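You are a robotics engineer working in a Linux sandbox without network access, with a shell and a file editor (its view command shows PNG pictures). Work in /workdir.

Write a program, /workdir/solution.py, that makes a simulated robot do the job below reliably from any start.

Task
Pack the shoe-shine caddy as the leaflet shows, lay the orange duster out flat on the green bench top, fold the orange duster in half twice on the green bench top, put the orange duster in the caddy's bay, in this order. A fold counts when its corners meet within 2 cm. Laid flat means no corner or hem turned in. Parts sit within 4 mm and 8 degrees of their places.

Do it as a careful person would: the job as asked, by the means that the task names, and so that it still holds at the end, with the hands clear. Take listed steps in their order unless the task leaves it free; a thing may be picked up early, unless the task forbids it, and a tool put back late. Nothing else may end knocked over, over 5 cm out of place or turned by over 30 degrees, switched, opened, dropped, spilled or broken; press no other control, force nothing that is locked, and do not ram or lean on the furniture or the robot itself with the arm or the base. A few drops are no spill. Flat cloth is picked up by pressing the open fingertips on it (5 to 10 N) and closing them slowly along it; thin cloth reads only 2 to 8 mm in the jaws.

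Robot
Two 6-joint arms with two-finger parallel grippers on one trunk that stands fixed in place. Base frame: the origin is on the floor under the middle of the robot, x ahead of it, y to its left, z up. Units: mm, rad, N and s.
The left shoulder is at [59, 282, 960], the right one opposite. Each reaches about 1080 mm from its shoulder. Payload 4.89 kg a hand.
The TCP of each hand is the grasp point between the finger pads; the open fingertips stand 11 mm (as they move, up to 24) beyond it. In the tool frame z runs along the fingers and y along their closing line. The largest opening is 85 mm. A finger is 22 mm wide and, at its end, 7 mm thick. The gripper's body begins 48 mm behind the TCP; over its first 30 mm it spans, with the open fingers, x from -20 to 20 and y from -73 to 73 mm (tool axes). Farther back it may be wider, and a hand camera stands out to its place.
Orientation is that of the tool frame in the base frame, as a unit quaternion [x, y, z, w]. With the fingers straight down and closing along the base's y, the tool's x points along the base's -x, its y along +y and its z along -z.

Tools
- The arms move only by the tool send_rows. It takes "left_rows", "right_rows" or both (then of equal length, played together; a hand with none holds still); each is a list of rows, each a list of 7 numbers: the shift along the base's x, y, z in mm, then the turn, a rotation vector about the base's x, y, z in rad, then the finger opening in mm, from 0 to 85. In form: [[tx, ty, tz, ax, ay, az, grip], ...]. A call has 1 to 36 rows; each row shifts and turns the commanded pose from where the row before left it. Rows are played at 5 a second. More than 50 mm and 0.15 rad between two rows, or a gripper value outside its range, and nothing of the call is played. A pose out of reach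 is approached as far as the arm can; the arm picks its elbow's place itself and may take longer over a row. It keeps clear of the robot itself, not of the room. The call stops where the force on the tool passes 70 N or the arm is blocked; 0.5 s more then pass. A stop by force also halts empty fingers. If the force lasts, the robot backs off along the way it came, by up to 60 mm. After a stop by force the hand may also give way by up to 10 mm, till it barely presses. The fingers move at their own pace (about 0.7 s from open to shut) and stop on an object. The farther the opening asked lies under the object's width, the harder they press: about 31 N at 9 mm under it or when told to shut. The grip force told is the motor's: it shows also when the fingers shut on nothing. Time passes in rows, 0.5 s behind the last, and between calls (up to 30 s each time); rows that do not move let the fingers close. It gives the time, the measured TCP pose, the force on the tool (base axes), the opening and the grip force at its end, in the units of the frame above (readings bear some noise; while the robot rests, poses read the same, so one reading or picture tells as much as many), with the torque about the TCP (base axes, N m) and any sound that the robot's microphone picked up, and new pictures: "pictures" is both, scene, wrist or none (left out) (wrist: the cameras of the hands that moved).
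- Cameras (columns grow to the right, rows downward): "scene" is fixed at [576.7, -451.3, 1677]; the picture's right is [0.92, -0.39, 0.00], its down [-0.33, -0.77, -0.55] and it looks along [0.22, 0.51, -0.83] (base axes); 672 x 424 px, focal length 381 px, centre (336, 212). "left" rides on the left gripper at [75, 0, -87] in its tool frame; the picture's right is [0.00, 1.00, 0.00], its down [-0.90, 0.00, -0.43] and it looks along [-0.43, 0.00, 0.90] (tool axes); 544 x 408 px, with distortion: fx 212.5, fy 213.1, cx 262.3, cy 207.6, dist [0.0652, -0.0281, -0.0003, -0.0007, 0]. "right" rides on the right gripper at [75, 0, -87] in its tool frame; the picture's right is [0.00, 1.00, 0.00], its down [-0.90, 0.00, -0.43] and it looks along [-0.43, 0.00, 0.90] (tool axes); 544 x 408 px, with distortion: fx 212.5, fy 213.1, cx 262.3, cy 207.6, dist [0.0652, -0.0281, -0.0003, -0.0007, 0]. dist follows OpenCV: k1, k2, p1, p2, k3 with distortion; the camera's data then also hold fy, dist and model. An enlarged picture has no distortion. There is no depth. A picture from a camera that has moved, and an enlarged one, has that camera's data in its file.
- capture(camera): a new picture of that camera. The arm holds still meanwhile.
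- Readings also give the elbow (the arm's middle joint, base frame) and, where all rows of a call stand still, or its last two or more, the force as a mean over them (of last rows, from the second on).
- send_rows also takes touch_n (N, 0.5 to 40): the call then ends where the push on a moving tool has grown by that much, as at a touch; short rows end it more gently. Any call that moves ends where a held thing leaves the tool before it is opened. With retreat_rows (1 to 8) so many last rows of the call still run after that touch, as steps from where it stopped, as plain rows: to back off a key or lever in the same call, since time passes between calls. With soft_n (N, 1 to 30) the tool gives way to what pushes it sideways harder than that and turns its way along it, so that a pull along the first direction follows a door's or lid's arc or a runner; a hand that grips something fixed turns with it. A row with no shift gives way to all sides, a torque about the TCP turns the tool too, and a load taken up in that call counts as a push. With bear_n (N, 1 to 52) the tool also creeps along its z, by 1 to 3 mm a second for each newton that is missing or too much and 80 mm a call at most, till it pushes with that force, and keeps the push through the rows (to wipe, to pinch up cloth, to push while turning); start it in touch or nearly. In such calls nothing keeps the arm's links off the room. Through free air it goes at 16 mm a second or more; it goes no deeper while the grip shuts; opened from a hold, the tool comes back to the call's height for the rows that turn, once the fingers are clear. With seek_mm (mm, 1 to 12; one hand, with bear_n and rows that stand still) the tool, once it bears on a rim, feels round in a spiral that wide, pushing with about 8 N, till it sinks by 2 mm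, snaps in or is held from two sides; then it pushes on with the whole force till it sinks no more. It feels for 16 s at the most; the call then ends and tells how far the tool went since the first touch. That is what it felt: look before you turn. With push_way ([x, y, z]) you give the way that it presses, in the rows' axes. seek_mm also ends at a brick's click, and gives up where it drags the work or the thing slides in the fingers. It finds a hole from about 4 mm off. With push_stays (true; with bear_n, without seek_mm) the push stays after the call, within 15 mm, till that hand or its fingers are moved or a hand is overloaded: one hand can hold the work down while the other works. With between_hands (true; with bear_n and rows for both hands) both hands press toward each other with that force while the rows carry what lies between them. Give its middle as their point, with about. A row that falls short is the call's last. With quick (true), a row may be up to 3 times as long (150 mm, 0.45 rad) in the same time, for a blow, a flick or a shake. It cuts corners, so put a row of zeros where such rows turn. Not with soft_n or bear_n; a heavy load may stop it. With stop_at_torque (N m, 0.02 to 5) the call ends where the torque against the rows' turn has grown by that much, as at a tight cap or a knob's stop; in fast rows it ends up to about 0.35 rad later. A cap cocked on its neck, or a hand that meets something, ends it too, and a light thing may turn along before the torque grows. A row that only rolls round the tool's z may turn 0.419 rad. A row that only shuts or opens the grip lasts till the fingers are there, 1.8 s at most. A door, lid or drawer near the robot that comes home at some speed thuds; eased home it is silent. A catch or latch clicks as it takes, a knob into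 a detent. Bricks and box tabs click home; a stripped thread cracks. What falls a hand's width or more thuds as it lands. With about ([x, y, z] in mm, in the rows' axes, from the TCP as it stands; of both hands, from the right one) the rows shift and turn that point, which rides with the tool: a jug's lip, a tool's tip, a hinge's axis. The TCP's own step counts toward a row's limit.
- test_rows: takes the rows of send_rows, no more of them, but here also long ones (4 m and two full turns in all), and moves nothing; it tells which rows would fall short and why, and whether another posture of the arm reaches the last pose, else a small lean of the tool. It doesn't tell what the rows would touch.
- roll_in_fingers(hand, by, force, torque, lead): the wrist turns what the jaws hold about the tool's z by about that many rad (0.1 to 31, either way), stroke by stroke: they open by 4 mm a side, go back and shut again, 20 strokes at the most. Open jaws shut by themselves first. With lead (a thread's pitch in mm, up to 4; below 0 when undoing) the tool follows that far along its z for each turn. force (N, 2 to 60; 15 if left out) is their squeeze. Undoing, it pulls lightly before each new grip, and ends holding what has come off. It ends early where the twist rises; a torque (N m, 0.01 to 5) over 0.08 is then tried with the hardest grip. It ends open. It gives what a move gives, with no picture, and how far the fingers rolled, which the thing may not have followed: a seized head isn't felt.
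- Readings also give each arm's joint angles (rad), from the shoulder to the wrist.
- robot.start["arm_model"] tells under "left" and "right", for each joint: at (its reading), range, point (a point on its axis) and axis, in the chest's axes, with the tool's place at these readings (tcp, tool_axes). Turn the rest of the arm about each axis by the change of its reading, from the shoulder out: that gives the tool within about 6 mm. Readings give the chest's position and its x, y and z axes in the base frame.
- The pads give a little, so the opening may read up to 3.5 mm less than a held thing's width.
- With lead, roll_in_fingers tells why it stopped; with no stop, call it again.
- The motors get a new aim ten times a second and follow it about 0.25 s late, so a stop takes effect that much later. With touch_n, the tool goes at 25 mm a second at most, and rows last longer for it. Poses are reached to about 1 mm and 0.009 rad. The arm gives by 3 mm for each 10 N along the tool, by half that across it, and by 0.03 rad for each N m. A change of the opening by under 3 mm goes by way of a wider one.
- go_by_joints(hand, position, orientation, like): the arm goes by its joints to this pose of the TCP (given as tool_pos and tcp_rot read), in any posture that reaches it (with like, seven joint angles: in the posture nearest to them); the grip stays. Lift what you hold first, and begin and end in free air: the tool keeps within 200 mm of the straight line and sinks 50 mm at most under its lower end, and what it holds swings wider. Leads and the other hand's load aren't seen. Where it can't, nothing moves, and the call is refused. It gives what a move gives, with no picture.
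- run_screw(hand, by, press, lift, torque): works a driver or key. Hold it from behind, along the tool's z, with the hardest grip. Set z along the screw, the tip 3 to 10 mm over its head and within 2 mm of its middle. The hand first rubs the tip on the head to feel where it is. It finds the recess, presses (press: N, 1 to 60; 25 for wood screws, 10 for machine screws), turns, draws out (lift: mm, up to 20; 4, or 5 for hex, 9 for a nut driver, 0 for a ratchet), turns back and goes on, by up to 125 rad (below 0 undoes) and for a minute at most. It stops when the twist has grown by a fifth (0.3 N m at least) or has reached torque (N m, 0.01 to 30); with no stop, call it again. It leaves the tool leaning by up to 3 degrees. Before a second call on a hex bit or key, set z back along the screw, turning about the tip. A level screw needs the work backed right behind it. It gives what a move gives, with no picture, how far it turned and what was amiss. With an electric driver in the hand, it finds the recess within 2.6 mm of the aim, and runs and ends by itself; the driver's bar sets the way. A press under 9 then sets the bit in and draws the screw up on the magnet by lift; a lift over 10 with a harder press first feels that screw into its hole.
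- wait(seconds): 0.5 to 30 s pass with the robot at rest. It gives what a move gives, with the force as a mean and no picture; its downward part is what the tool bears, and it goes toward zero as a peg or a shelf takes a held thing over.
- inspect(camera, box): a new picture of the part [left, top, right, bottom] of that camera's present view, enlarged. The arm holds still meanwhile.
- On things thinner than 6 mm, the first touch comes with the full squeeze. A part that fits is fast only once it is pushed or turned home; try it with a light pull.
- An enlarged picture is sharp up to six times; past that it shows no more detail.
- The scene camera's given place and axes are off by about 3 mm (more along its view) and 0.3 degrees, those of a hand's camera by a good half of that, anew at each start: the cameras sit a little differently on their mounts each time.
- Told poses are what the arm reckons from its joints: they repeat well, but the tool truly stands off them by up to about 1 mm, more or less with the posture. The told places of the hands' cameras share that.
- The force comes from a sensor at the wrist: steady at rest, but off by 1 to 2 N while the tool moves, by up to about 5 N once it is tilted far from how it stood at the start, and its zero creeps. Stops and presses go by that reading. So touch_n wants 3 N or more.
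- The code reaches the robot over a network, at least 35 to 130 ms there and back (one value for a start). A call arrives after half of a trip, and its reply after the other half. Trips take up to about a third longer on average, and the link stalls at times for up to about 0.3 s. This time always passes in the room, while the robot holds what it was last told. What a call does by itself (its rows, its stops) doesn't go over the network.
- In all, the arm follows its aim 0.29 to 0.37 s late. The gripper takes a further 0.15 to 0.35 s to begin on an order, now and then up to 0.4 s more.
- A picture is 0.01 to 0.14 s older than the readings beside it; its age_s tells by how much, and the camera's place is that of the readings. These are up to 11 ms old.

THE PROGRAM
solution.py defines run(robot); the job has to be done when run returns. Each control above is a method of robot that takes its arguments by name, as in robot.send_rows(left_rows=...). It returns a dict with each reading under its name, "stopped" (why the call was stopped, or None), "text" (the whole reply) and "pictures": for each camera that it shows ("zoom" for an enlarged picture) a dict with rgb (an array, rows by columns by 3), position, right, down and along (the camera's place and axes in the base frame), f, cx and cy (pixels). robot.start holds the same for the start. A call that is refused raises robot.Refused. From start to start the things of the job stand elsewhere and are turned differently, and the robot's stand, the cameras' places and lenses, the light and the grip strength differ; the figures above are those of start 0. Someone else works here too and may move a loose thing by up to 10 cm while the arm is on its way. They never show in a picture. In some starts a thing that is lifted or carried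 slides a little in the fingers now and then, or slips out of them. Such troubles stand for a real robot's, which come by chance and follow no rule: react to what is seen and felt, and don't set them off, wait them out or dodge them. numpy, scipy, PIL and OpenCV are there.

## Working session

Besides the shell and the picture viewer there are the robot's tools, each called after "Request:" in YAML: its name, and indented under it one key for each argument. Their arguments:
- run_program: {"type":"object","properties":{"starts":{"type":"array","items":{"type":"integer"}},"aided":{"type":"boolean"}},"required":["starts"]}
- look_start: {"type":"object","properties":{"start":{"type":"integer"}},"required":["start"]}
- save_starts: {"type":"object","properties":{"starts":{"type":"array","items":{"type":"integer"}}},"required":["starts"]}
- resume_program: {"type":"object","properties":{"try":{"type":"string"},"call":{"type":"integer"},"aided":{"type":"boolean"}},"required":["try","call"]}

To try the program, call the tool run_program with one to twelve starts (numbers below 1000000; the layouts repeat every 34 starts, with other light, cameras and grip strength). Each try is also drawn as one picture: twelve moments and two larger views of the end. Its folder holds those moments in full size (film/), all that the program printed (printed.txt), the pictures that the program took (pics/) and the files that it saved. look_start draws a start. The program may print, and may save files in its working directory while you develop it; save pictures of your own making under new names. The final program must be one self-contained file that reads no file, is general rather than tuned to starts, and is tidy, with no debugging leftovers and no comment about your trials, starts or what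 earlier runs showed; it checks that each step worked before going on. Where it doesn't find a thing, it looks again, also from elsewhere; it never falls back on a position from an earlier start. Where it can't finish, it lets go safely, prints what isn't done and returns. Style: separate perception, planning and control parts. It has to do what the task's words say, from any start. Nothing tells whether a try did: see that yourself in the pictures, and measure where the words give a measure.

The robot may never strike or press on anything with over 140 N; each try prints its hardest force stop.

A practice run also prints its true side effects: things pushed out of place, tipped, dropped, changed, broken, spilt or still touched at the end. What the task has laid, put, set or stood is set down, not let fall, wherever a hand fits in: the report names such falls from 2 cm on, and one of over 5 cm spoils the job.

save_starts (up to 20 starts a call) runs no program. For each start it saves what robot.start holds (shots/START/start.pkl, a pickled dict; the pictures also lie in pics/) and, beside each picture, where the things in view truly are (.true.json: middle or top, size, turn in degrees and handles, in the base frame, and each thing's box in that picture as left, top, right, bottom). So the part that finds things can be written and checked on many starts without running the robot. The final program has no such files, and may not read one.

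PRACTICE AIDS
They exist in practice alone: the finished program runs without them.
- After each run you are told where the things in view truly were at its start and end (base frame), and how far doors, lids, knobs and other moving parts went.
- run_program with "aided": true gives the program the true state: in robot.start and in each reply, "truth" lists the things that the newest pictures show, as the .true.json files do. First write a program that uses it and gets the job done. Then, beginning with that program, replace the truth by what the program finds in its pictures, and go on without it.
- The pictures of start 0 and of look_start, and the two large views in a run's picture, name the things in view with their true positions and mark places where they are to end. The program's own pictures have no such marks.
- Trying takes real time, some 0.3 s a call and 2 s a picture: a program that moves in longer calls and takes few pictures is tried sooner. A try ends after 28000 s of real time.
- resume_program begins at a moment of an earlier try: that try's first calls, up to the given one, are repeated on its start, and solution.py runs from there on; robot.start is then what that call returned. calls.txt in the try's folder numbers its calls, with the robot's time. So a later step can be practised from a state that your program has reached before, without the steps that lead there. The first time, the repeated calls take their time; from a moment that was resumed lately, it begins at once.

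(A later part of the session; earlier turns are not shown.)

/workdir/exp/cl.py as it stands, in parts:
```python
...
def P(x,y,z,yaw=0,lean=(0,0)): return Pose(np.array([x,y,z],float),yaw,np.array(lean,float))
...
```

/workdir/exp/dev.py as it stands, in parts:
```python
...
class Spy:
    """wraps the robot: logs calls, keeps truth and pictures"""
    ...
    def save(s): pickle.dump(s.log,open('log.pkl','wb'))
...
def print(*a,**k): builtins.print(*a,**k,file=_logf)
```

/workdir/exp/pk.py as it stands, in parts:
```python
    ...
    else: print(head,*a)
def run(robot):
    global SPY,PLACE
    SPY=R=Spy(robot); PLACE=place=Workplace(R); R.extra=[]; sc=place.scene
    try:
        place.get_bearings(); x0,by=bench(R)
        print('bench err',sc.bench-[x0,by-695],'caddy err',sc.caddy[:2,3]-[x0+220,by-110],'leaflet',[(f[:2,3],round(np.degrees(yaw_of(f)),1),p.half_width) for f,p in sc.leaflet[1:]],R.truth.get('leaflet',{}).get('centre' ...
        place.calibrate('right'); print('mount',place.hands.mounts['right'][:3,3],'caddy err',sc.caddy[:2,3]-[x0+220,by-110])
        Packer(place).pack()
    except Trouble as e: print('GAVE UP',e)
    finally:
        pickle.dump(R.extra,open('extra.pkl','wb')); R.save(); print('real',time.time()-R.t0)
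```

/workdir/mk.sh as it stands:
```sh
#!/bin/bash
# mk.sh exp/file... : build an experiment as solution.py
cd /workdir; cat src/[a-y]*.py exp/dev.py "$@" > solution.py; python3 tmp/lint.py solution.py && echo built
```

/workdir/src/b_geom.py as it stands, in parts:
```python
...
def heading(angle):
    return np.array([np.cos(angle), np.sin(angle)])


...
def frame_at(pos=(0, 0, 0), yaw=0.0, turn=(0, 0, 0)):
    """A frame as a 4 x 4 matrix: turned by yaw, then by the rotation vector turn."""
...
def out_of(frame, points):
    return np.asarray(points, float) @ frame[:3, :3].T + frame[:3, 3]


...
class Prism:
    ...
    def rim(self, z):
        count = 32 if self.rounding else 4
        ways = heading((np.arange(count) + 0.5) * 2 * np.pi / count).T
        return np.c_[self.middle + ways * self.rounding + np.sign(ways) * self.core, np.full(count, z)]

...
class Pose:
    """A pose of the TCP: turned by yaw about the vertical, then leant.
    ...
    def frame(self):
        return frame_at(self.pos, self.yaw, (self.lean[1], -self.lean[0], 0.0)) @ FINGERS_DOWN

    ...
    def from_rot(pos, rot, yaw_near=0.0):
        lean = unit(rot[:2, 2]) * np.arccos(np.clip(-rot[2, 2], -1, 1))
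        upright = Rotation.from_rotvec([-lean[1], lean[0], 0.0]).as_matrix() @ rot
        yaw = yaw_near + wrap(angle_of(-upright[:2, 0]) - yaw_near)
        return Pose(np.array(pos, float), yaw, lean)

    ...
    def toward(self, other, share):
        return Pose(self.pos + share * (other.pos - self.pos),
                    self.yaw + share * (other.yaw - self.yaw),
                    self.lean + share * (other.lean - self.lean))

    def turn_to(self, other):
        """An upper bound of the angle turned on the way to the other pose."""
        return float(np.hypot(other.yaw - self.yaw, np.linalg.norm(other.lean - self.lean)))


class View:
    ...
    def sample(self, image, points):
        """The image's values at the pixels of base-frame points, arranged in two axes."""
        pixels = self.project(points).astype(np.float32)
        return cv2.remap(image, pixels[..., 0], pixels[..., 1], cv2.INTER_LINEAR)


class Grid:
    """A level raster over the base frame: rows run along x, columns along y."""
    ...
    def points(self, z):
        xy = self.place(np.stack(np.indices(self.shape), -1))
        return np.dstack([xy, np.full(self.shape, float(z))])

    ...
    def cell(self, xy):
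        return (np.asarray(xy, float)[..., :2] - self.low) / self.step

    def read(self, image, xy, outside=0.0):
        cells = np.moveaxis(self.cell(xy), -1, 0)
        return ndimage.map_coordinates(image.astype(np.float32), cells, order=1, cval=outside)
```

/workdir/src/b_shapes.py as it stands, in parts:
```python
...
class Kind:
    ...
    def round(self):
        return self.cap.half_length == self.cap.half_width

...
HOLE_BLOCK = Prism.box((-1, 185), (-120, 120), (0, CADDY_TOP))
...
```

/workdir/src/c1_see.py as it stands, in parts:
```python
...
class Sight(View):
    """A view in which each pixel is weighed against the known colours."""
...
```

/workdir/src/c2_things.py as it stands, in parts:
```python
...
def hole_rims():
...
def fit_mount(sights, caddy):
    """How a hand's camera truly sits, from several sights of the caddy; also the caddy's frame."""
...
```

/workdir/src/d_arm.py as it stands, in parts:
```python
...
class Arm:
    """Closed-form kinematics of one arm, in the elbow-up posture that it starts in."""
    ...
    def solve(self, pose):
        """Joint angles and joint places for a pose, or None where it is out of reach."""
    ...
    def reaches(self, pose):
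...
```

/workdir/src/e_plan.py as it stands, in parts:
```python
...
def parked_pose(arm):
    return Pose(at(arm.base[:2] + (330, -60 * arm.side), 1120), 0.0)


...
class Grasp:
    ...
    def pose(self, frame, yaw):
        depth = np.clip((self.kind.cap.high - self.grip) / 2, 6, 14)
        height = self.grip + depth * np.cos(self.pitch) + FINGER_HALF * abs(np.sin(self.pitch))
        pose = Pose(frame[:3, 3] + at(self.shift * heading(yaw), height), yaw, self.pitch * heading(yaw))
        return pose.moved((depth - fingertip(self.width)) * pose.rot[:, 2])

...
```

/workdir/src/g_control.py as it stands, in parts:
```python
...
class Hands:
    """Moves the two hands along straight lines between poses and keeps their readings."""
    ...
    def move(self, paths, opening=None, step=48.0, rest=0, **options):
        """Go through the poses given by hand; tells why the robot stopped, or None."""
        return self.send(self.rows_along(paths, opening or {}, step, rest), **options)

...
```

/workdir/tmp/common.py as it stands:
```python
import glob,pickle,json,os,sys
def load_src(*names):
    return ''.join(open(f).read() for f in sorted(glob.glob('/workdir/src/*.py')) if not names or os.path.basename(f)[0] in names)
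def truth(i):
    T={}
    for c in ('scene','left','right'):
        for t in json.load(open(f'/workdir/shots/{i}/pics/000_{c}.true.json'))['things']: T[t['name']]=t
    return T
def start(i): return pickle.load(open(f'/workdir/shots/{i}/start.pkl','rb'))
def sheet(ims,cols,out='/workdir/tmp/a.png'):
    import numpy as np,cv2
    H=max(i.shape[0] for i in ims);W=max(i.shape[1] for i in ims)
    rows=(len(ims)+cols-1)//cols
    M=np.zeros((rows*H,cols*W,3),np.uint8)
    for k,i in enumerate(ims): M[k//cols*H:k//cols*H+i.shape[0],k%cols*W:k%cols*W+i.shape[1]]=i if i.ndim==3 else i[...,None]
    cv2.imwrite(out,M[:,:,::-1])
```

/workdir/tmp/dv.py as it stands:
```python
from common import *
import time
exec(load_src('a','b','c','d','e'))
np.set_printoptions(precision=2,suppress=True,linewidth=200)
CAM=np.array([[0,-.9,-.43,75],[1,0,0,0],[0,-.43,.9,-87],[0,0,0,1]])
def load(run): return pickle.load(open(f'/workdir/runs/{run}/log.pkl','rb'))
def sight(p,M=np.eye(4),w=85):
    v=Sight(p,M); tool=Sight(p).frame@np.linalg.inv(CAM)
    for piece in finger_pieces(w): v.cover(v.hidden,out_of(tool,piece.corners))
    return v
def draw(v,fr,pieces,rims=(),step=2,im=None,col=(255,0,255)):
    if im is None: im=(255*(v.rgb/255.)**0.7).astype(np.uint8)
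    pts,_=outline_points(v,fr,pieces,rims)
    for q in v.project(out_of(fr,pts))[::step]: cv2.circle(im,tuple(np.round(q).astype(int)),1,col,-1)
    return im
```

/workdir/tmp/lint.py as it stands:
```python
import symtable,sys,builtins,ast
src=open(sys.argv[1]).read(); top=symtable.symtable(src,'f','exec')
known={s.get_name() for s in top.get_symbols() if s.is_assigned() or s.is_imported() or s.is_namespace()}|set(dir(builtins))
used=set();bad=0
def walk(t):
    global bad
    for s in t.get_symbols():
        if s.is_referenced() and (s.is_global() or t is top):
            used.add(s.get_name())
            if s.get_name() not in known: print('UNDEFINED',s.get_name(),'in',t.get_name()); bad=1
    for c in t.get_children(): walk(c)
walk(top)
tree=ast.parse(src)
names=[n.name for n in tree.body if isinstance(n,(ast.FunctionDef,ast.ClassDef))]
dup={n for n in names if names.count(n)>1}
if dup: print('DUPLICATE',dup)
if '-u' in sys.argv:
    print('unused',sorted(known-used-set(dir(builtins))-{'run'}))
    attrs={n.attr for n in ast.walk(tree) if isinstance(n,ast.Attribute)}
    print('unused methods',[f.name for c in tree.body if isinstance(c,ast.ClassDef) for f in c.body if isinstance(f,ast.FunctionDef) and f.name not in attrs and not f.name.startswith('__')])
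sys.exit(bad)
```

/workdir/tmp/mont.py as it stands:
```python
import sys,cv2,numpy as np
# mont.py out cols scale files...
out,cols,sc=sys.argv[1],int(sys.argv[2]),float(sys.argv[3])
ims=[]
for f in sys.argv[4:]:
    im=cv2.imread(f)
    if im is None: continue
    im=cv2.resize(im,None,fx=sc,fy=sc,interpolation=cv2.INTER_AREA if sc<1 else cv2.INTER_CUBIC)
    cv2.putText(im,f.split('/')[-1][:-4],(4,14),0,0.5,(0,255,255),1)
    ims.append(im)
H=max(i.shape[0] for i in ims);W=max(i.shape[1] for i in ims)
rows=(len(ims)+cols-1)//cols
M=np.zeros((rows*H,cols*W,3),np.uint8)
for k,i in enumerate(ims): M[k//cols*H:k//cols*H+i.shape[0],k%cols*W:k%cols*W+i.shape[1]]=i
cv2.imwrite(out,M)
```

```bash
cd /workdir && python3 -c "
import pickle
L=pickle.load(open('runs/014_start4/log.pkl','rb'))
for n,c,p,t in L[:45]: print(n,c,p['position'].round(),p['along'].round(2),round(p['f']),p['rgb'].shape, len(t or []))
print(len(L))
for t in L[5][3]: print(t)
"
```

```text
3 right [ 486. -107. 1300.] [ 0.42  0.09 -0.9 ] 212 (408, 544, 3) 13
5 right [ 374. -313. 1258.] [ 0.44  0.   -0.9 ] 212 (408, 544, 3) 13
7 right [ 681.  -48. 1253.] [ 0.51  0.14 -0.85] 212 (408, 544, 3) 14
9 zoom [ 651.    3. 1000.] [ 0.12 -0.42 -0.9 ] 366 (410, 544, 3) 15
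11 zoom [ 635.  -25. 1140.] [ 0.35  0.25 -0.9 ] 366 (410, 544, 3) 15
13 zoom [ 661.  -25. 1000.] [-0.18  0.39 -0.9 ] 366 (410, 544, 3) 15
15 zoom [ 674.  -22. 1069.] [ 0.36  0.23 -0.9 ] 366 (410, 544, 3) 15
17 zoom [ 460. -279. 1140.] [ 0.4   0.15 -0.9 ] 366 (410, 544, 3) 14
19 zoom [ 457. -441. 1140.] [ 0.43 -0.02 -0.9 ] 366 (410, 544, 3) 13
21 zoom [ 638. -440. 1140.] [ 0.43 -0.02 -0.9 ] 366 (410, 544, 3) 13
23 zoom [ 787. -383. 1140.] [ 0.43  0.02 -0.9 ] 366 (410, 544, 3) 13
25 zoom [ 659. -257. 1141.] [ 0.41  0.11 -0.9 ] 366 (410, 544, 3) 15
27 zoom [ 568. -346. 1140.] [ 0.42  0.07 -0.9 ] 366 (410, 544, 3) 14
29 zoom [ 474.  -28. 1140.] [ 0.31  0.3  -0.9 ] 366 (410, 544, 3) 14
31 zoom [ 692.  -24. 1140.] [ 0.36  0.23 -0.9 ] 366 (410, 544, 3) 15
33 zoom [ 821. -275. 1134.] [ 0.52  0.1  -0.85] 366 (410, 544, 3) 14
36 zoom [ 666.   -1. 1000.] [-0.35 -0.24 -0.9 ] 366 (410, 544, 3) 15
38 zoom [ 633.    3. 1141.] [ 0.35 -0.25 -0.9 ] 366 (410, 544, 3) 15
40 zoom [ 642.  -21. 1000.] [ 0.3   0.3  -0.91] 366 (410, 544, 3) 15
42 zoom [ 470.  259. 1140.] [ 0.4  -0.17 -0.9 ] 366 (410, 544, 3) 14
44 zoom [ 721.  255. 1140.] [ 0.42 -0.1  -0.9 ] 366 (410, 544, 3) 15
47 zoom [ 719. -314.  931.] [ 0.43  0.02 -0.9 ] 575 (410, 544, 3) 15
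54 zoom [751. -30. 942.] [ 0.    0.43 -0.9 ] 297 (410, 544, 3) 15
55 zoom [751. -31. 942.] [ 0.    0.43 -0.9 ] 399 (410, 544, 3) 15
62 zoom [ 550. -426. 1079.] [ 0.43 -0.   -0.9 ] 366 (410, 544, 3) 13
64 zoom [ 459. -278. 1141.] [ 0.4   0.14 -0.9 ] 366 (410, 544, 3) 14
66 zoom [ 457. -440. 1140.] [ 0.43 -0.02 -0.9 ] 366 (410, 544, 3) 13
68 zoom [ 638. -440. 1140.] [ 0.43 -0.02 -0.9 ] 366 (410, 544, 3) 13
70 zoom [ 787. -382. 1140.] [ 0.43  0.02 -0.9 ] 366 (410, 544, 3) 13
72 zoom [ 659. -257. 1140.] [ 0.41  0.11 -0.9 ] 366 (410, 544, 3) 15
74 zoom [ 567. -344. 1139.] [ 0.43  0.06 -0.9 ] 366 (410, 544, 3) 14
76 zoom [ 474.  -26. 1140.] [ 0.31  0.29 -0.9 ] 366 (410, 544, 3) 14
78 zoom [ 692.  -24. 1140.] [ 0.36  0.24 -0.9 ] 366 (410, 544, 3) 15
80 zoom [ 821. -275. 1134.] [ 0.52  0.1  -0.85] 366 (410, 544, 3) 14
83 zoom [ 470.  259. 1140.] [ 0.4  -0.16 -0.9 ] 366 (410, 544, 3) 14
85 zoom [ 720.  257. 1140.] [ 0.42 -0.1  -0.9 ] 366 (410, 544, 3) 15
88 zoom [ 508. -470.  930.] [ 0.35  0.25 -0.9 ] 571 (410, 544, 3) 14
95 zoom [ 750. -142.  941.] [-0.    0.44 -0.9 ] 297 (410, 544, 3) 15
96 zoom [ 750. -142.  941.] [-0.    0.44 -0.9 ] 399 (410, 544, 3) 15
103 zoom [ 515. -315. 1080.] [ 0.42  0.1  -0.9 ] 366 (410, 544, 3) 14
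105 zoom [ 459. -278. 1140.] [ 0.41  0.14 -0.9 ] 366 (410, 544, 3) 14
107 zoom [ 457. -440. 1140.] [ 0.43 -0.02 -0.9 ] 366 (410, 544, 3) 13
109 zoom [ 638. -439. 1140.] [ 0.43 -0.02 -0.9 ] 366 (410, 544, 3) 13
111 zoom [ 787. -382. 1140.] [ 0.43  0.02 -0.9 ] 366 (410, 544, 3) 13
113 zoom [ 658. -257. 1141.] [ 0.41  0.11 -0.9 ] 366 (410, 544, 3) 15
154
{'name': 'black wax tin', 'centre': [537.0, -234.0, 753.0], 'size': [52.0, 52.0, 26.0], 'yaw': -76.0, 'tilt': 0, 'foot_top_z': [740.0, 766.0]}
{'name': 'brown wax tin', 'centre': [432.0, -182.0, 753.0], 'size': [52.0, 52.0, 26.0], 'yaw': -95.0, 'tilt': 0, 'foot_top_z': [740.0, 766.0]}
{'name': 'cream wax tin', 'centre': [706.0, -188.0, 753.0], 'size': [52.0, 52.0, 26.0], 'yaw': -79.0, 'tilt': 0, 'foot_top_z': [740.0, 766.0]}
{'name': 'black dauber', 'centre': [473.0, -276.0, 768.0], 'size': [24.0, 24.0, 56.0], 'yaw': 114.0, 'tilt': 0, 'foot_top_z': [740.0, 796.0]}
{'name': 'brown dauber', 'centre': [429.0, -257.0, 768.0], 'size': [24.0, 24.0, 56.0], 'yaw': 0.0, 'tilt': 0, 'foot_top_z': [740.0, 796.0]}
{'name': 'cream dauber', 'centre': [871.0, -229.0, 768.0], 'size': [24.0, 24.0, 56.0], 'yaw': 145.0, 'tilt': 0, 'foot_top_z': [740.0, 796.0]}
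{'name': 'blue cream pot', 'centre': [538.0, -308.0, 763.0], 'size': [36.0, 36.0, 47.0], 'yaw': 33.0, 'tilt': 0, 'foot_top_z': [740.0, 787.0]}
{'name': 'red cream pot', 'centre': [456.0, -363.0, 763.0], 'size': [36.0, 36.0, 47.0], 'yaw': -6.0, 'tilt': 0, 'foot_top_z': [740.0, 787.0]}
{'name': 'black buffing brush', 'centre': [798.0, -309.0, 758.0], 'size': [95.0, 30.0, 36.0], 'yaw': -176.0, 'tilt': 0, 'foot_top_z': [740.0, 776.0]}
{'name': 'brown buffing brush', 'centre': [572.0, -427.0, 758.0], 'size': [95.0, 30.0, 36.0], 'yaw': 36.0, 'tilt': 0, 'foot_top_z': [740.0, 776.0]}
{'name': 'orange duster', 'centre': [626.0, 339.0, 758.0], 'corners': [[516.0, 387.0, 746.0], [605.0, 258.0, 783.0], [723.0, 364.0, 751.0], [654.0, 450.0, 741.0]], 'top_z': 795.0, 'own_corners': [[654.0, 450.0, 741.0], [696.0, 309.0, 748.0], [659.0, 290.0, 766.0], [533.0, 413.0, 746.0]], 'lies_open': 0.3}
{'name': 'green bench top', 'top': [730.0, 100.0, 740.0], 'size': [1390.0, 710.0], 'yaw': -90.0}
{'name': "caddy's bay", 'top': [502.0, -10.0, 752.0], 'size': [226.0, 170.0], 'yaw': -90.0}
{'name': 'shoe-shine caddy', 'centre': [595.0, -10.0, 758.0], 'size': [240.0, 370.0, 36.0], 'yaw': -90.0, 'tilt': 0, 'foot_top_z': [740.0, 776.0]}
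{'name': 'leaflet', 'centre': [926.0, 59.0, 873.0], 'size': [420.0, 193.0, 265.0], 'yaw': -85.0, 'tilt': 0, 'foot_top_z': [740.0, 1005.0]}
```

```bash
cd /workdir && python3 -c "
import pickle
L=pickle.load(open('runs/014_start4/log.pkl','rb'))
for n,c,p,t in L:
    if n in (54,55,62,64,76,95,103,136,179,200,214) or n>405:
        print(n,[(x['name'][:9],x.get('centre'),x.get('yaw'),x.get('tilt')) for x in t if any(k in x['name'] for k in ('brush','pot','shine'))])
"; cat start0/pics/000_scene.json | head -c 1500; ls start0/pics shots/4/pics; python3 -c "
import json
d=json.load(open('/workdir/shots/4/pics/000_scene.true.json')); print(d.keys()); print([k for k in d['things'] if 'goal' in k['name']])"
```

```text
54 [('blue crea', [538.0, -308.0, 763.0], 33.0, 0), ('red cream', [456.0, -363.0, 763.0], -6.0, 0), ('black buf', [753.0, 49.0, 835.0], -90.0, 1), ('brown buf', [572.0, -427.0, 758.0], 36.0, 0), ('shoe-shin', [595.0, -10.0, 758.0], -90.0, 0)]
55 [('blue crea', [538.0, -308.0, 763.0], 33.0, 0), ('red cream', [456.0, -363.0, 763.0], -6.0, 0), ('black buf', [753.0, 49.0, 835.0], -90.0, 1), ('brown buf', [572.0, -427.0, 758.0], 36.0, 0), ('shoe-shin', [595.0, -10.0, 758.0], -90.0, 0)]
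62 [('blue crea', [538.0, -308.0, 763.0], 33.0, 0), ('red cream', [456.0, -363.0, 763.0], -6.0, 0), ('black buf', [751.0, 46.0, 770.0], -90.0, 0), ('brown buf', [572.0, -427.0, 758.0], 36.0, 0)]
64 [('blue crea', [538.0, -308.0, 763.0], 33.0, 0), ('red cream', [456.0, -363.0, 763.0], -6.0, 0), ('black buf', [751.0, 46.0, 770.0], -90.0, 0), ('brown buf', [572.0, -427.0, 758.0], 36.0, 0), ('shoe-shin', [595.0, -10.0, 758.0], -90.0, 0)]
76 [('blue crea', [538.0, -308.0, 763.0], 33.0, 0), ('red cream', [456.0, -363.0, 763.0], -6.0, 0), ('black buf', [751.0, 46.0, 770.0], -90.0, 0), ('brown buf', [572.0, -427.0, 758.0], 36.0, 0), ('shoe-shin', [595.0, -10.0, 758.0], -90.0, 0)]
95 [('blue crea', [538.0, -308.0, 763.0], 33.0, 0), ('red cream', [456.0, -363.0, 763.0], -6.0, 0), ('black buf', [751.0, 46.0, 770.0], -90.0, 0), ('brown buf', [751.0, -63.0, 834.0], 90.0, 0), ('shoe-shin', [595.0, -10.0, 758.0], -90.0, 0)]
103 [('blue crea', [538.0, -308.0, 763.0], 33.0, 0), ('red cream', [456.0, -363.0, 763.0], -6.0, 0), ('black buf', [751.0, 46.0, 770.0], -90.0, 0), ('brown buf', [752.0, -64.0, 775.0], 91.0, 7), ('shoe-shin', [595.0, -10.0, 758.0], -90.0, 0)]
136 [('blue crea', [699.0, 75.0, 840.0], 33.0, 0), ('red cream', [456.0, -363.0, 763.0], -6.0, 0), ('black buf', [751.0, 46.0, 770.0], -90.0, 0), ('brown buf', [752.0, -64.0, 775.0], 91.0, 7), ('shoe-shin', [595.0, -10.0, 758.0], -90.0, 0)]
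179 [('blue crea', [696.0, 74.0, 775.0], 34.0, 0), ('red cream', [699.0, -96.0, 840.0], -6.0, 0), ('black buf', [751.0, 45.0, 770.0], -90.0, 0), ('brown buf', [752.0, -64.0, 776.0], 91.0, 7), ('shoe-shin', [595.0, -11.0, 758.0], -90.0, 0)]
200 [('blue crea', [696.0, 74.0, 775.0], 34.0, 0), ('red cream', [698.0, -97.0, 775.0], -6.0, 0), ('black buf', [751.0, 45.0, 770.0], -90.0, 0), ('brown buf', [752.0, -64.0, 776.0], 91.0, 7), ('shoe-shin', [595.0, -11.0, 758.0], -90.0, 0)]
214 [('blue crea', [696.0, 74.0, 775.0], 34.0, 0), ('red cream', [698.0, -97.0, 775.0], -6.0, 0), ('black buf', [751.0, 45.0, 770.0], -90.0, 0), ('brown buf', [752.0, -64.0, 776.0], 91.0, 7), ('shoe-shin', [595.0, -11.0, 758.0], -90.0, 0)]
407 [('blue crea', [696.0, 74.0, 775.0], 34.0, 0), ('red cream', [698.0, -97.0, 775.0], -6.0, 0), ('black buf', [751.0, 45.0, 770.0], -90.0, 0), ('brown buf', [752.0, -64.0, 776.0], 91.0, 7), ('shoe-shin', [595.0, -11.0, 758.0], -90.0, 0)]
410 [('blue crea', [696.0, 74.0, 775.0], 34.0, 0), ('red cream', [698.0, -97.0, 775.0], -6.0, 0), ('black buf', [751.0, 45.0, 770.0], -90.0, 0), ('brown buf', [752.0, -64.0, 776.0], 91.0, 7), ('shoe-shin', [595.0, -11.0, 758.0], -90.0, 0)]
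{"position": [576.7, -451.3, 1677.0], "right": [0.9203, -0.3913, 0.0], "down": [-0.326, -0.7667, -0.553], "along": [0.2164, 0.5089, -0.8332], "f": 381.4, "cx": 336.0, "cy": 212.0, "age_s": 0.038}shots/4/pics:
000_left.json
000_left.png
000_left.true.json
000_right.json
000_right.png
000_right.true.json
000_scene.json
000_scene.png
000_scene.true.json

start0/pics:
000_left.json
000_left.png
000_right.json
000_right.png
000_scene.json
000_scene.png
dict_keys(['time_s', 'things'])
[]
```

```bash
cd /workdir/tmp && cat > p7.py <<'E'
exec(open('dv.py').read())
L={n:p for n,c,p,t in load('014_start4')}
c0=frame_at([595,-10,740])
S=[sight(L[n]) for n in (9,11,13)]
M,cd,f=fit_mount(S,c0); print(M[:3,3],Rotation.from_matrix(M[:3,:3]).as_rotvec()*57.3,cd[:2,3])
ims=[]
for n in (9,13,15,54):
    v=sight(L[n],M,30 if n==54 else 85); g=Grid([560,-150],[810,130],0.5); im=v.sample(v.rgb,g.points(762)); im=(255*(im/255.)**0.7).astype(np.uint8)
    for r in hole_rims()+[HOLE_BLOCK.rim(22)]:
        cv2.polylines(im,[np.round(g.cell(out_of(cd,r))[:,::-1]*8).astype(np.int32)],True,(255,0,255),1,cv2.LINE_AA,3)
    ims.append(im)
sheet(ims,2)
E
python3 p7.py
```

```text
[ 1.36 -1.42  0.57] [ 0.21 -0.05 -0.02] [592.42 -10.56]
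```

View /workdir/tmp/a.png

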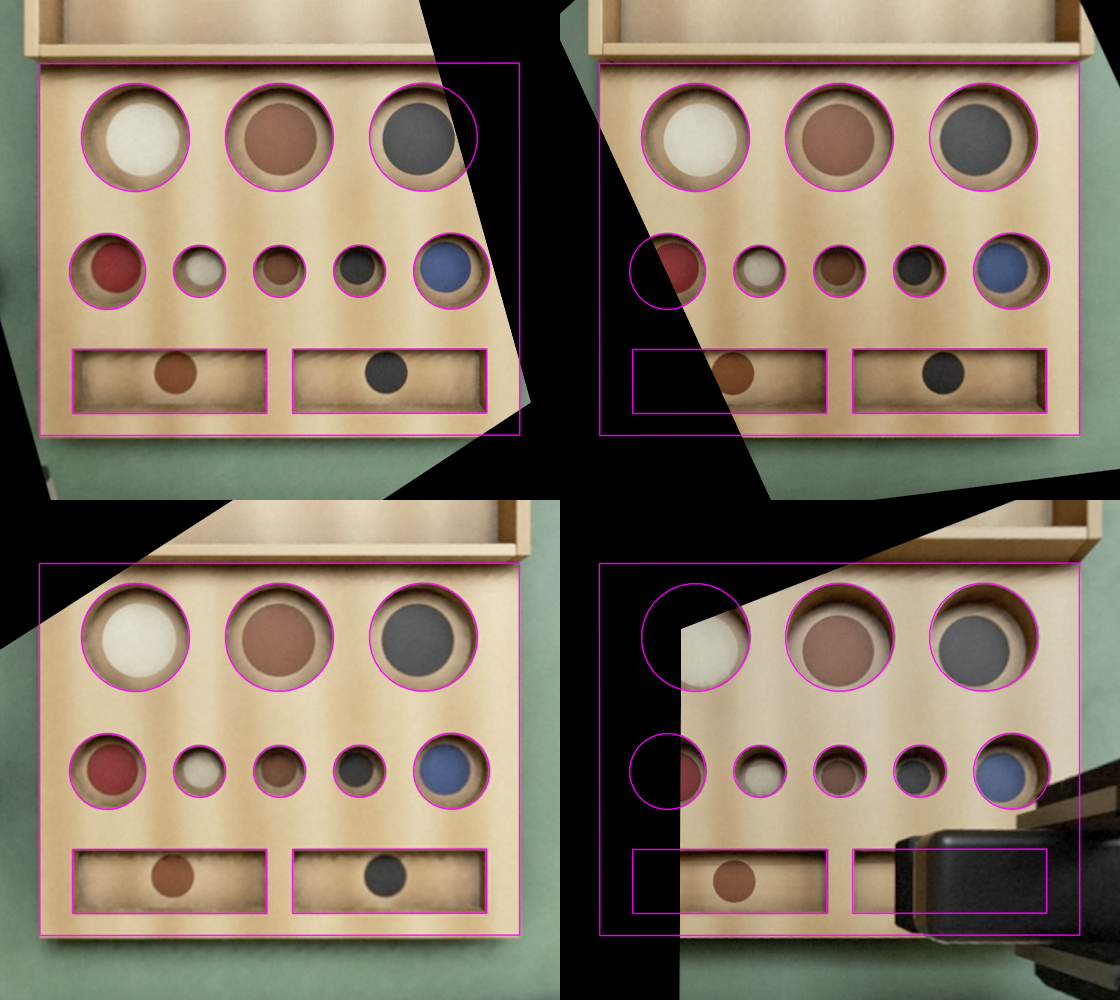

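```bash
cd /workdir && ls runs/014_start0/film && python3 tmp/mont.py tmp/a.png 3 0.6 $(ls runs/014_start0/film/*.png | head -6) && python3 -c "
import pickle
L=pickle.load(open('runs/014_start0/log.pkl','rb'))
for n,c,p,t in L[:20]: print(n,c,p['position'].round(),p['along'].round(2))
"
```

```text
00_0s.png
01_13s.png
02_32s.png
03_51s.png
04_63s.png
05_84s.png
06_96s.png
07_114s.png
08_129s.png
09_145s.png
10_170s.png
11_184s.png
3 right [ 488. -107. 1300.] [ 0.42  0.09 -0.9 ]
5 right [ 626. -211. 1260.] [ 0.43  0.02 -0.9 ]
7 right [ 779.  -26. 1187.] [ 0.75  0.25 -0.61]
9 zoom [851.  73. 994.] [ 0.29 -0.31 -0.91]
11 zoom [ 768.    7. 1106.] [ 0.62  0.36 -0.7 ]
13 zoom [849.  36. 988.] [ 0.06  0.54 -0.84]
15 zoom [ 814.   14. 1034.] [ 0.66  0.38 -0.65]
17 zoom [ 713. -177. 1140.] [ 0.4   0.15 -0.9 ]
19 zoom [ 712. -342. 1140.] [ 0.43  0.05 -0.9 ]
21 zoom [ 821. -347. 1129.] [ 0.58  0.05 -0.81]
23 zoom [ 882. -305. 1095.] [ 0.76  0.1  -0.65]
25 zoom [ 823. -185. 1122.] [ 0.6   0.19 -0.77]
27 zoom [ 800. -249. 1138.] [ 0.47  0.1  -0.88]
29 zoom [ 689.   48. 1134.] [ 0.43  0.32 -0.84]
31 zoom [ 788.  -11. 1084.] [ 0.69  0.39 -0.6 ]
33 zoom [ 908. -217. 1057.] [ 0.84  0.2  -0.5 ]
36 zoom [ 810. -169. 1077.] [ 0.51  0.17 -0.85]
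38 zoom [ 714. -177. 1140.] [ 0.4   0.15 -0.9 ]
40 zoom [ 711. -342. 1139.] [ 0.43  0.06 -0.9 ]
42 zoom [ 820. -348. 1129.] [ 0.58  0.05 -0.81]
```

View /workdir/tmp/a.png

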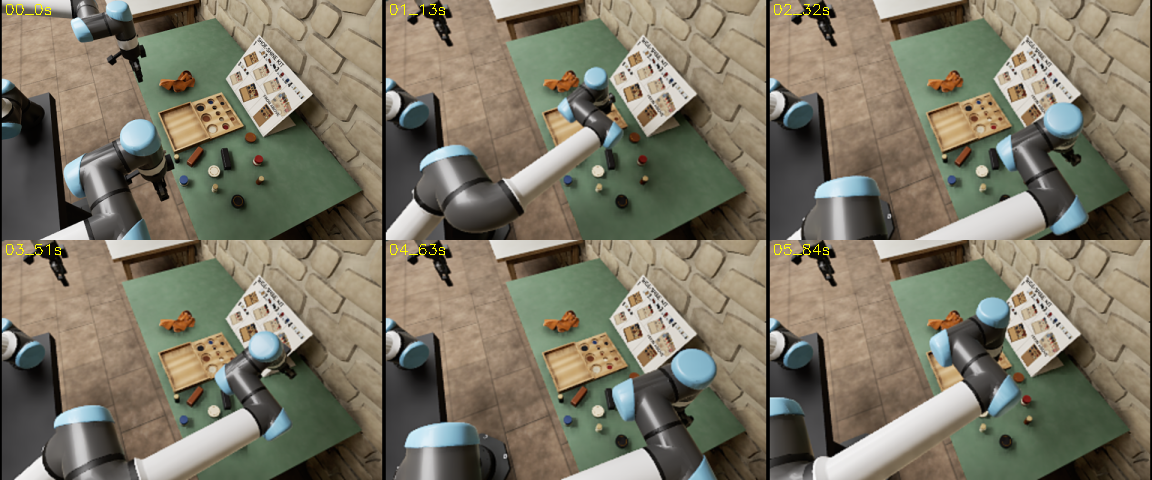

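```bash
cd /workdir/tmp && cat > p8.py <<'E'
exec(open('dv.py').read())
np.set_printoptions(precision=0,suppress=True)
L={n:p for n,c,p,t in load('014_start0')}
s=start(0); arm=Arm(s,'right')
tool=Sight(L[33]).frame@np.linalg.inv(CAM); a=Pose.from_rot(tool[:3,3],tool[:3,:3]); b=parked_pose(arm)
n=int(np.ceil(max(np.linalg.norm(b.pos-a.pos)/48,a.turn_to(b)/.14))); print(a,n)
for k in (6,8,9,10,n):
    p=a.toward(b,k/n); j,pl=arm.solve(p); print(k,p.pos,np.round(j,2).tolist(),pl[1:].round().tolist())
print(s['arm_model']['right'])
E
python3 p8.py; grep -n "stops so far" ../runs/014_start0/dev.txt | head -3 | cut -c1-400; grep -n "stops so far" ../runs/014_start0/dev.txt | tail -1 | cut -c1-600; ls ../runs/014_start0; cat ../runs/014_start0/printed.txt | tail; sed -n 30,60p ../runs/014_start0/calls.txt | tr '\n' ';'
```

```text
Pose(pos=array([1016., -191., 1028.]), yaw=0.23561545787531069, lean=array([1., 0.])) 15
6 [ 766. -307. 1065.] [-0.07, 0.34, 1.49, 2.18, 1.47, -0.19] [[211.0, -295.0, 1360.0], [203.0, -429.0, 1360.0], [580.0, -454.0, 1258.0], [589.0, -320.0, 1258.0], [683.0, -326.0, 1291.0]]
8 [ 682. -345. 1077.] [-0.14, 0.16, 1.66, 2.08, 1.47, -0.23] [[145.0, -296.0, 1379.0], [127.0, -429.0, 1379.0], [503.0, -480.0, 1284.0], [522.0, -347.0, 1284.0], [617.0, -360.0, 1310.0]]
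9 [ 640. -364. 1083.] [-0.18, 0.07, 1.73, 2.02, 1.48, -0.26] [[112.0, -293.0, 1384.0], [89.0, -425.0, 1384.0], [465.0, -492.0, 1296.0], [489.0, -360.0, 1296.0], [585.0, -378.0, 1318.0]]
10 [ 599. -384. 1089.] [-0.22, -0.02, 1.79, 1.95, 1.48, -0.29] [[81.0, -287.0, 1385.0], [51.0, -418.0, 1385.0], [426.0, -503.0, 1309.0], [456.0, -373.0, 1309.0], [552.0, -395.0, 1327.0]]
15 [ 390. -480. 1120.] [-0.59, -0.45, 1.97, 1.52, 1.57, -0.59] [[-18.0, -206.0, 1343.0], [-93.0, -317.0, 1343.0], [232.0, -535.0, 1362.0], [307.0, -424.0, 1362.0], [390.0, -480.0, 1362.0]]
{'at': [0.13998, 0.1199, 0.0, 1.77256, 1.89229, 1.57149, 0.14294], 'range': [[-2.96706, 2.96706], [-1.65806, 1.95477], [0.0, 0.0], [0.03491, 2.86234], [-1.15192, 4.76475], [-2.96706, 2.96706], [-3.05433, 3.05433]], 'point': [[60.0, -420.0, 0.0], [40.7, -283.4, 0.0], [40.7, -283.4, 0.0], [109.3, -406.0, 421.9], [477.6, -354.1, 298.1], [459.9, -228.3, 298.1], [558.9, -214.4, 198.0]], 'axis': [[0.0, 0.0, 1.0], [-0.1395, 0.9902, 0.0], [0.0, 0.0, 0.0], [-0.1395, 0.9902, 0.0], [0.1395, -0.9902, 0.0], [-0.9902, -0.1395, 0.0002], [0.0, -0.0008, -1.0]], 'slides': [False, False, False, False, False, False, False], 'tcp': [558.9, -214.6, 56.0], 'tool_axes': [[-1.0, 0.0029, 0.0], [0.0029, 1.0, -0.0008], [0.0, -0.0008, -1.0]]}
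3:      call 34 send_rows the right forearm leant on something, up to 68 N|stops so far: 1|stopped in row 10 (right hand): the arm was blocked; the commanded pose is now the measured one
5:      call 35 send_rows the right forearm leant on something, up to 23 N|stops so far: 1
6:      call 37 send_rows stops so far: 1
65:      call 140 send_rows the right forearm leant on something, up to 68 N|hardest press of base, trunk or arm so far: 96 N|stops so far: 7|stopped in row 10 (right hand): the arm was blocked; the commanded pose is now the measured one
calls.txt
dev.txt
extra.pkl
film
film.png
log.pkl
pics
printed.txt
solution.py
30 48.7 s send_rows;31 48.8 s inspect;32 50.9 s send_rows;33 51.0 s inspect;34 53.4 s send_rows;35 56.5 s send_rows;36 56.5 s inspect;37 59.0 s send_rows;38 59.1 s inspect;39 60.9 s send_rows;40 61.0 s inspect;41 62.5 s send_rows;42 62.6 s inspect;43 63.9 s send_rows;44 64.0 s inspect;45 65.8 s send_rows;46 65.8 s inspect;47 70.7 s send_rows;48 70.8 s inspect;49 73.4 s send_rows;50 73.5 s inspect;51 75.0 s send_rows;52 75.1 s inspect;53 77.2 s send_rows;54 77.3 s inspect;55 79.7 s send_rows;56 82.0 s send_rows;57 82.1 s inspect;58 83.7 s send_rows;59 83.8 s inspect;60 85.5 s send_rows;
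```

```bash
cd /workdir && cat > exp/e8.py <<'E'
np.set_printoptions(precision=2,suppress=True,linewidth=200)
def run(robot):
    R=Spy(robot); H=Hands(R); print('scene cam',robot.start['pictures']['scene']['position'])
    try:
        H.move({'right':[P(600,-300,950,0)]})
        for goal in (P(450,200,1250,-np.pi/2,(0,-1.3)),P(450,200,1250,-2.2,1.3*heading(-2.2)),P(450,200,1250,-0.9,1.3*heading(-0.9))):
            print(H.arms['left'].reaches(goal)); H.move({'left':[goal]}); R.capture(camera='left')
        H.move({'left':[P(450,350,1050,0)]})
        a,b=P(750,-100,900,0),P(500,-300,900,1.5)
        for step,rest,g in ((48,0,a),(48,0,b),(48,1,a),(48,2,b),(48,3,a),(25,0,b),(25,1,a)):
            H.move({'right':[g]},step=step,rest=rest); out=[(R.last['clock'],H.pose('right').pos-g.pos)]
            for i in range(2):
                r=R.wait(seconds=0.5); H.reading=r; out.append((r['clock'],H.pose('right').pos-g.pos))
            print(step,rest,out,H.pose('right').lean,H.pose('right').yaw-g.yaw)
        for i in range(4):
            r=R.send_rows(right_rows=[[0,0,0,0,0,0,85]]); H.reading=r; print('zero',H.pose('right').pos-g.pos)
        for i in range(4):
            H.move({'right':[g]},rest=1); print('again',H.pose('right').pos-g.pos,H.pose('right').lean*57,(H.pose('right').yaw-g.yaw)*57)
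        r=R.capture(camera='right'); print(list(r.keys()),r['text'])
    finally: R.save()
E
./mk.sh exp/cl.py exp/e8.py 2>&1; sed -i 's/^def run(robot):/def note(*a): pass\ndef run(robot):/' exp/e8.py; ./mk.sh exp/cl.py exp/e8.py
```

```text
UNDEFINED note in take
UNDEFINED note in aim
UNDEFINED note in seat
built
```

Request:
run_program:
  starts: [0]

```text
start 0: the program ran to its end; ended at 60 s after 38 calls; force stops 0; side effects: none; picture: runs/015_start0/film.png
truly, at the start (base frame, mm): black wax tin middle [823.0, -332.0, 753.0], turned -115.0 degrees; brown wax tin middle [1027.0, -99.0, 753.0], turned -137.0 degrees; cream wax tin middle [790.0, -181.0, 753.0], turned 71.0 degrees; black dauber middle [660.0, -64.0, 768.0], turned -72.0 degrees; brown dauber middle [950.0, -296.0, 768.0], turned 159.0 degrees; cream dauber middle [759.0, -250.0, 768.0], turned 91.0 degrees; blue cream pot middle [651.0, -170.0, 763.0], turned 173.0 degrees; red cream pot middle [992.0, -215.0, 763.0], turned -117.0 degrees; black buffing brush middle [867.0, -148.0, 758.0], turned -107.0 degrees; brown buffing brush middle [742.0, -83.0, 758.0], turned 31.0 degrees; orange duster middle [845.0, 373.0, 761.0], its own corners [[934.0, 401.0, 745.0], [909.0, 325.0, 742.0], [880.0, 336.0, 767.0], [758.0, 459.0, 742.0]], 26% lying open; green bench top top [980.0, 200.0, 740.0], turned -90.0 degrees; caddy's bay top [752.0, 90.0, 752.0], turned -90.0 degrees; shoe-shine caddy middle [845.0, 90.0, 758.0], turned -90.0 degrees
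truly, at the end (base frame, mm): black wax tin middle [823.0, -332.0, 753.0], turned -115.0 degrees; brown wax tin middle [1027.0, -99.0, 753.0], turned -137.0 degrees; cream wax tin middle [790.0, -181.0, 753.0], turned 71.0 degrees; black dauber middle [660.0, -64.0, 768.0], turned -72.0 degrees; brown dauber middle [950.0, -296.0, 768.0], turned 159.0 degrees; cream dauber middle [759.0, -250.0, 768.0], turned 91.0 degrees; blue cream pot middle [651.0, -170.0, 763.0], turned 173.0 degrees; red cream pot middle [992.0, -215.0, 763.0], turned -117.0 degrees; black buffing brush middle [867.0, -148.0, 758.0], turned -107.0 degrees; brown buffing brush middle [742.0, -83.0, 758.0], turned 31.0 degrees; orange duster middle [845.0, 373.0, 761.0], its own corners [[934.0, 401.0, 745.0], [909.0, 325.0, 742.0], [880.0, 336.0, 767.0], [758.0, 459.0, 742.0]], 26% lying open; green bench top top [980.0, 200.0, 740.0], turned -90.0 degrees; caddy's bay top [752.0, 90.0, 752.0], turned -90.0 degrees; shoe-shine caddy middle [845.0, 90.0, 758.0], turned -90.0 degrees
```

```bash
cd /workdir && cat runs/015_start0/dev.txt | cut -c1-400; python3 tmp/mont.py tmp/a.png 3 0.9 $(ls runs/015_start0/pics/*left.png | tail -3)
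```

```text
scene cam [ 576.7 -451.3 1677. ]
True
True
True
48 0 [(16.4, array([-0.4,  1.1,  0.6])), (17.5, array([0.7, 0.4, 0.1])), (18.6, array([0.7, 0.4, 0.2]))] [0. 0.] 0.005999982000097215
48 0 [(21.5, array([-0.5, -0.1, -0.1])), (22.6, array([-0.3,  0.2, -0.1])), (23.6, array([-0.3,  0.2, -0.1]))] [ 0. -0.] -0.0027207556057531335
48 1 [(26.8, array([0.5, 0.3, 0.2])), (27.9, array([0.5, 0.4, 0.1])), (28.9, array([0.5, 0.4, 0.1]))] [0.01 0.  ] -0.001999999333333613
48 2 [(32.3, array([-0.3,  0. ,  0.2])), (33.3, array([-0.2,  0.1,  0.2])), (34.4, array([-0.2,  0.1,  0.2]))] [-0. -0.] 0.0029298838397793237
48 3 [(38.0, array([-1. ,  1.2,  0.3])), (39.0, array([-1. ,  1.1,  0.4])), (40.1, array([-1.1,  1.1,  0.3]))] [ 0. -0.] -2.220446049250313e-16
25 0 [(43.4, array([ 0.8, -1.6,  0. ])), (44.5, array([ 0.9, -1.3,  0. ])), (45.6, array([ 0.9, -1.3,  0. ]))] [ 0.01 -0.  ] -0.0027207556057529114
25 1 [(49.2, array([ 0.4,  0.4, -0.2])), (50.3, array([0.3, 0.3, 0.2])), (51.4, array([0.3, 0.3, 0.2]))] [0. 0.] 1.1102230246251565e-16
zero [0.3 0.2 0.2]
zero [0.3 0.3 0.2]
zero [0.3 0.3 0.2]
zero [0.3 0.3 0.2]
again [0.4 0.2 0.3] [-0.23  0.34] 0.0
again [ 0.1 -0.5 -0.6] [ 0.11 -0.34] 0.0
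again [-0.6  1.1  0.3] [0.23 0.11] 0.0
again [ 0.  -0.5  0.2] [-0.23  0.34] 0.0
['stopped', 'text', 'taken', 'pictures'] taken
```

View /workdir/tmp/a.png

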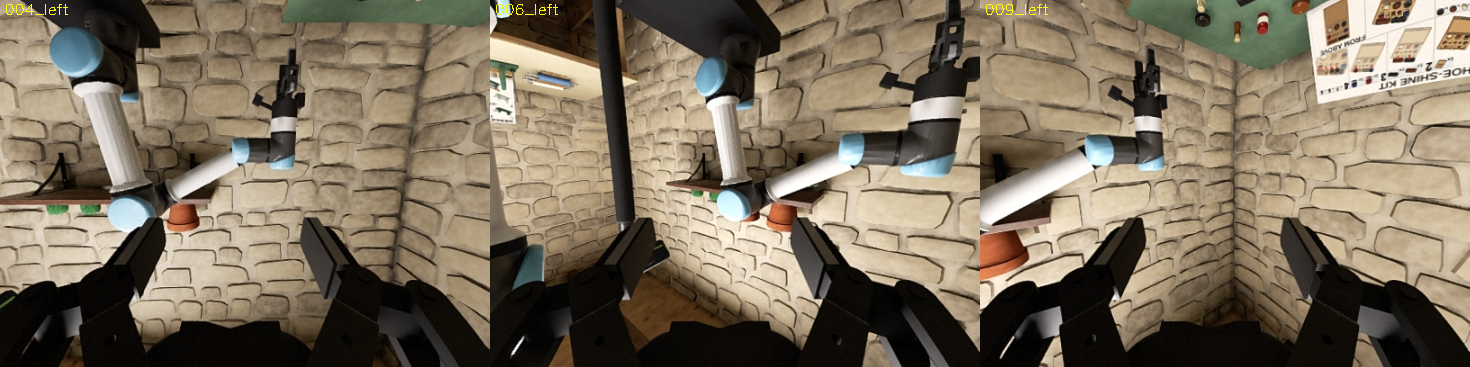

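```bash
cd /workdir && cat > exp/e8.py <<'E'
np.set_printoptions(precision=2,suppress=True,linewidth=200)
def note(*a): pass
def run(robot):
    R=Spy(robot); H=Hands(R)
    try:
        H.move({'right':[P(700,-250,900,0)]})
        for x,y,z,a in ((450,200,1250,-1.57),(750,150,1200,-2.0),(350,100,1450,-1.57),(450,500,1250,1.57),(450,500,1250,2.3),(650,350,1250,0.3)):
            goal=P(x,y,z,a,1.5*heading(a))
            print(H.arms['left'].reaches(goal))
            if H.arms['left'].reaches(goal): H.move({'left':[goal]},rest=1); R.capture(camera='left')
    finally: R.save()
E
./mk.sh exp/cl.py exp/e8.py
```

```text
built
```

Request:
run_program:
  starts: [0,6]

```text
start 0: the program ran to its end; ended at 13 s after 7 calls; force stops 0; side effects: none; picture: runs/016_start0/film.png
truly, at the start (base frame, mm): black wax tin middle [823.0, -332.0, 753.0], turned -115.0 degrees; brown wax tin middle [1027.0, -99.0, 753.0], turned -137.0 degrees; cream wax tin middle [790.0, -181.0, 753.0], turned 71.0 degrees; black dauber middle [660.0, -64.0, 768.0], turned -72.0 degrees; brown dauber middle [950.0, -296.0, 768.0], turned 159.0 degrees; cream dauber middle [759.0, -250.0, 768.0], turned 91.0 degrees; blue cream pot middle [651.0, -170.0, 763.0], turned 173.0 degrees; red cream pot middle [992.0, -215.0, 763.0], turned -117.0 degrees; black buffing brush middle [867.0, -148.0, 758.0], turned -107.0 degrees; brown buffing brush middle [742.0, -83.0, 758.0], turned 31.0 degrees; orange duster middle [845.0, 373.0, 761.0], its own corners [[934.0, 401.0, 745.0], [909.0, 325.0, 742.0], [880.0, 336.0, 767.0], [758.0, 459.0, 742.0]], 26% lying open; green bench top top [980.0, 200.0, 740.0], turned -90.0 degrees; caddy's bay top [752.0, 90.0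, 752.0], turned -90.0 degrees; shoe-shine caddy middle [845.0, 90.0, 758.0], turned -90.0 degrees
truly, at the end (base frame, mm): black wax tin middle [823.0, -332.0, 753.0], turned -115.0 degrees; brown wax tin middle [1027.0, -99.0, 753.0], turned -137.0 degrees; cream wax tin middle [790.0, -181.0, 753.0], turned 71.0 degrees; black dauber middle [660.0, -64.0, 768.0], turned -72.0 degrees; brown dauber middle [950.0, -296.0, 768.0], turned 159.0 degrees; cream dauber middle [759.0, -250.0, 768.0], turned 91.0 degrees; blue cream pot middle [651.0, -170.0, 763.0], turned 173.0 degrees; red cream pot middle [992.0, -215.0, 763.0], turned -117.0 degrees; black buffing brush middle [867.0, -148.0, 758.0], turned -107.0 degrees; brown buffing brush middle [742.0, -83.0, 758.0], turned 31.0 degrees; orange duster middle [845.0, 373.0, 761.0], its own corners [[934.0, 401.0, 745.0], [909.0, 325.0, 742.0], [880.0, 336.0, 767.0], [758.0, 459.0, 742.0]], 26% lying open; green bench top top [980.0, 200.0, 740.0], turned -90.0 degrees; caddy's bay top [752.0, 90.0, 752.0], turned -90.0 degrees; shoe-shine caddy middle [845.0, 90.0, 758.0], turned -90.0 degrees

start 6: the program ran to its end; ended at 14 s after 7 calls; force stops 0; side effects: none; picture: runs/016_start6/film.png
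truly, at the start (base frame, mm): black wax tin middle [541.0, -407.0, 753.0], turned 0.0 degrees; brown wax tin middle [321.0, -197.0, 753.0], turned -96.0 degrees; cream wax tin middle [453.0, -200.0, 753.0], turned 91.0 degrees; black dauber middle [378.0, -348.0, 768.0], turned -117.0 degrees; brown dauber middle [462.0, -143.0, 768.0], turned 77.0 degrees; cream dauber middle [436.0, -319.0, 768.0], turned -95.0 degrees; red cream pot middle [378.0, -288.0, 763.0], turned 116.0 degrees; black buffing brush middle [673.0, -194.0, 758.0], turned -9.0 degrees; brown buffing brush middle [601.0, -296.0, 758.0], turned 10.0 degrees; orange duster middle [396.0, 398.0, 759.0], its own corners [[453.0, 488.0, 749.0], [436.0, 341.0, 742.0], [419.0, 346.0, 741.0], [330.0, 493.0, 741.0]], 26% lying open; green bench top top [580.0, 150.0, 740.0], turned -90.0 degrees; caddy's bay top [352.0, 40.0, 752.0], turned -90.0 degrees; leaflet middle [798.0, 157.0, 873.0], turned -91.0 degrees; shoe-shine caddy middle [445.0, 40.0, 758.0], turned -90.0 degrees
truly, at the end (base frame, mm): black wax tin middle [541.0, -407.0, 753.0], turned 0.0 degrees; brown wax tin middle [321.0, -197.0, 753.0], turned -96.0 degrees; cream wax tin middle [453.0, -200.0, 753.0], turned 91.0 degrees; black dauber middle [378.0, -348.0, 768.0], turned -117.0 degrees; brown dauber middle [462.0, -143.0, 768.0], turned 77.0 degrees; cream dauber middle [436.0, -319.0, 768.0], turned -95.0 degrees; blue cream pot middle [248.0, -230.0, 763.0], turned 117.0 degrees; red cream pot middle [378.0, -288.0, 763.0], turned 116.0 degrees; black buffing brush middle [673.0, -194.0, 758.0], turned -9.0 degrees; brown buffing brush middle [601.0, -296.0, 758.0], turned 10.0 degrees; orange duster middle [396.0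, 398.0, 759.0], its own corners [[453.0, 488.0, 749.0], [436.0, 341.0, 742.0], [419.0, 346.0, 741.0], [330.0, 493.0, 741.0]], 26% lying open; green bench top top [580.0, 150.0, 740.0], turned -90.0 degrees; caddy's bay top [352.0, 40.0, 752.0], turned -90.0 degrees; shoe-shine caddy middle [445.0, 40.0, 758.0], turned -90.0 degrees; leaflet middle [798.0, 157.0, 873.0], turned -91.0 degrees
```

```bash
cd /workdir && cat runs/016_start0/dev.txt | cut -c1-200; cd tmp; cat > p9.py <<'E'
exec(open('dv.py').read())
ims=[]
for r in ('016_start0','016_start6'):
    for n,c,p,t in load(r):
        print(n,p['position'],p['along']); ims.append(np.ascontiguousarray(p['rgb'][::-1,::-1][100:]))
sheet(ims,3)
E
python3 p9.py
```

```text
True
False
True
False
False
True
3 [ 449.5  292.9 1181. ] [ 0.   -0.93  0.37]
5 [ 349.4  191.5 1381. ] [ 0.   -0.93  0.37]
7 [ 562.9  322.4 1181.2] [0.89 0.28 0.36]
3 [ 449.8  293.2 1180.5] [ 0.   -0.93  0.36]
5 [ 349.9  193.7 1381.7] [ 0.   -0.93  0.36]
7 [ 562.8  322.7 1181. ] [0.89 0.27 0.37]
```

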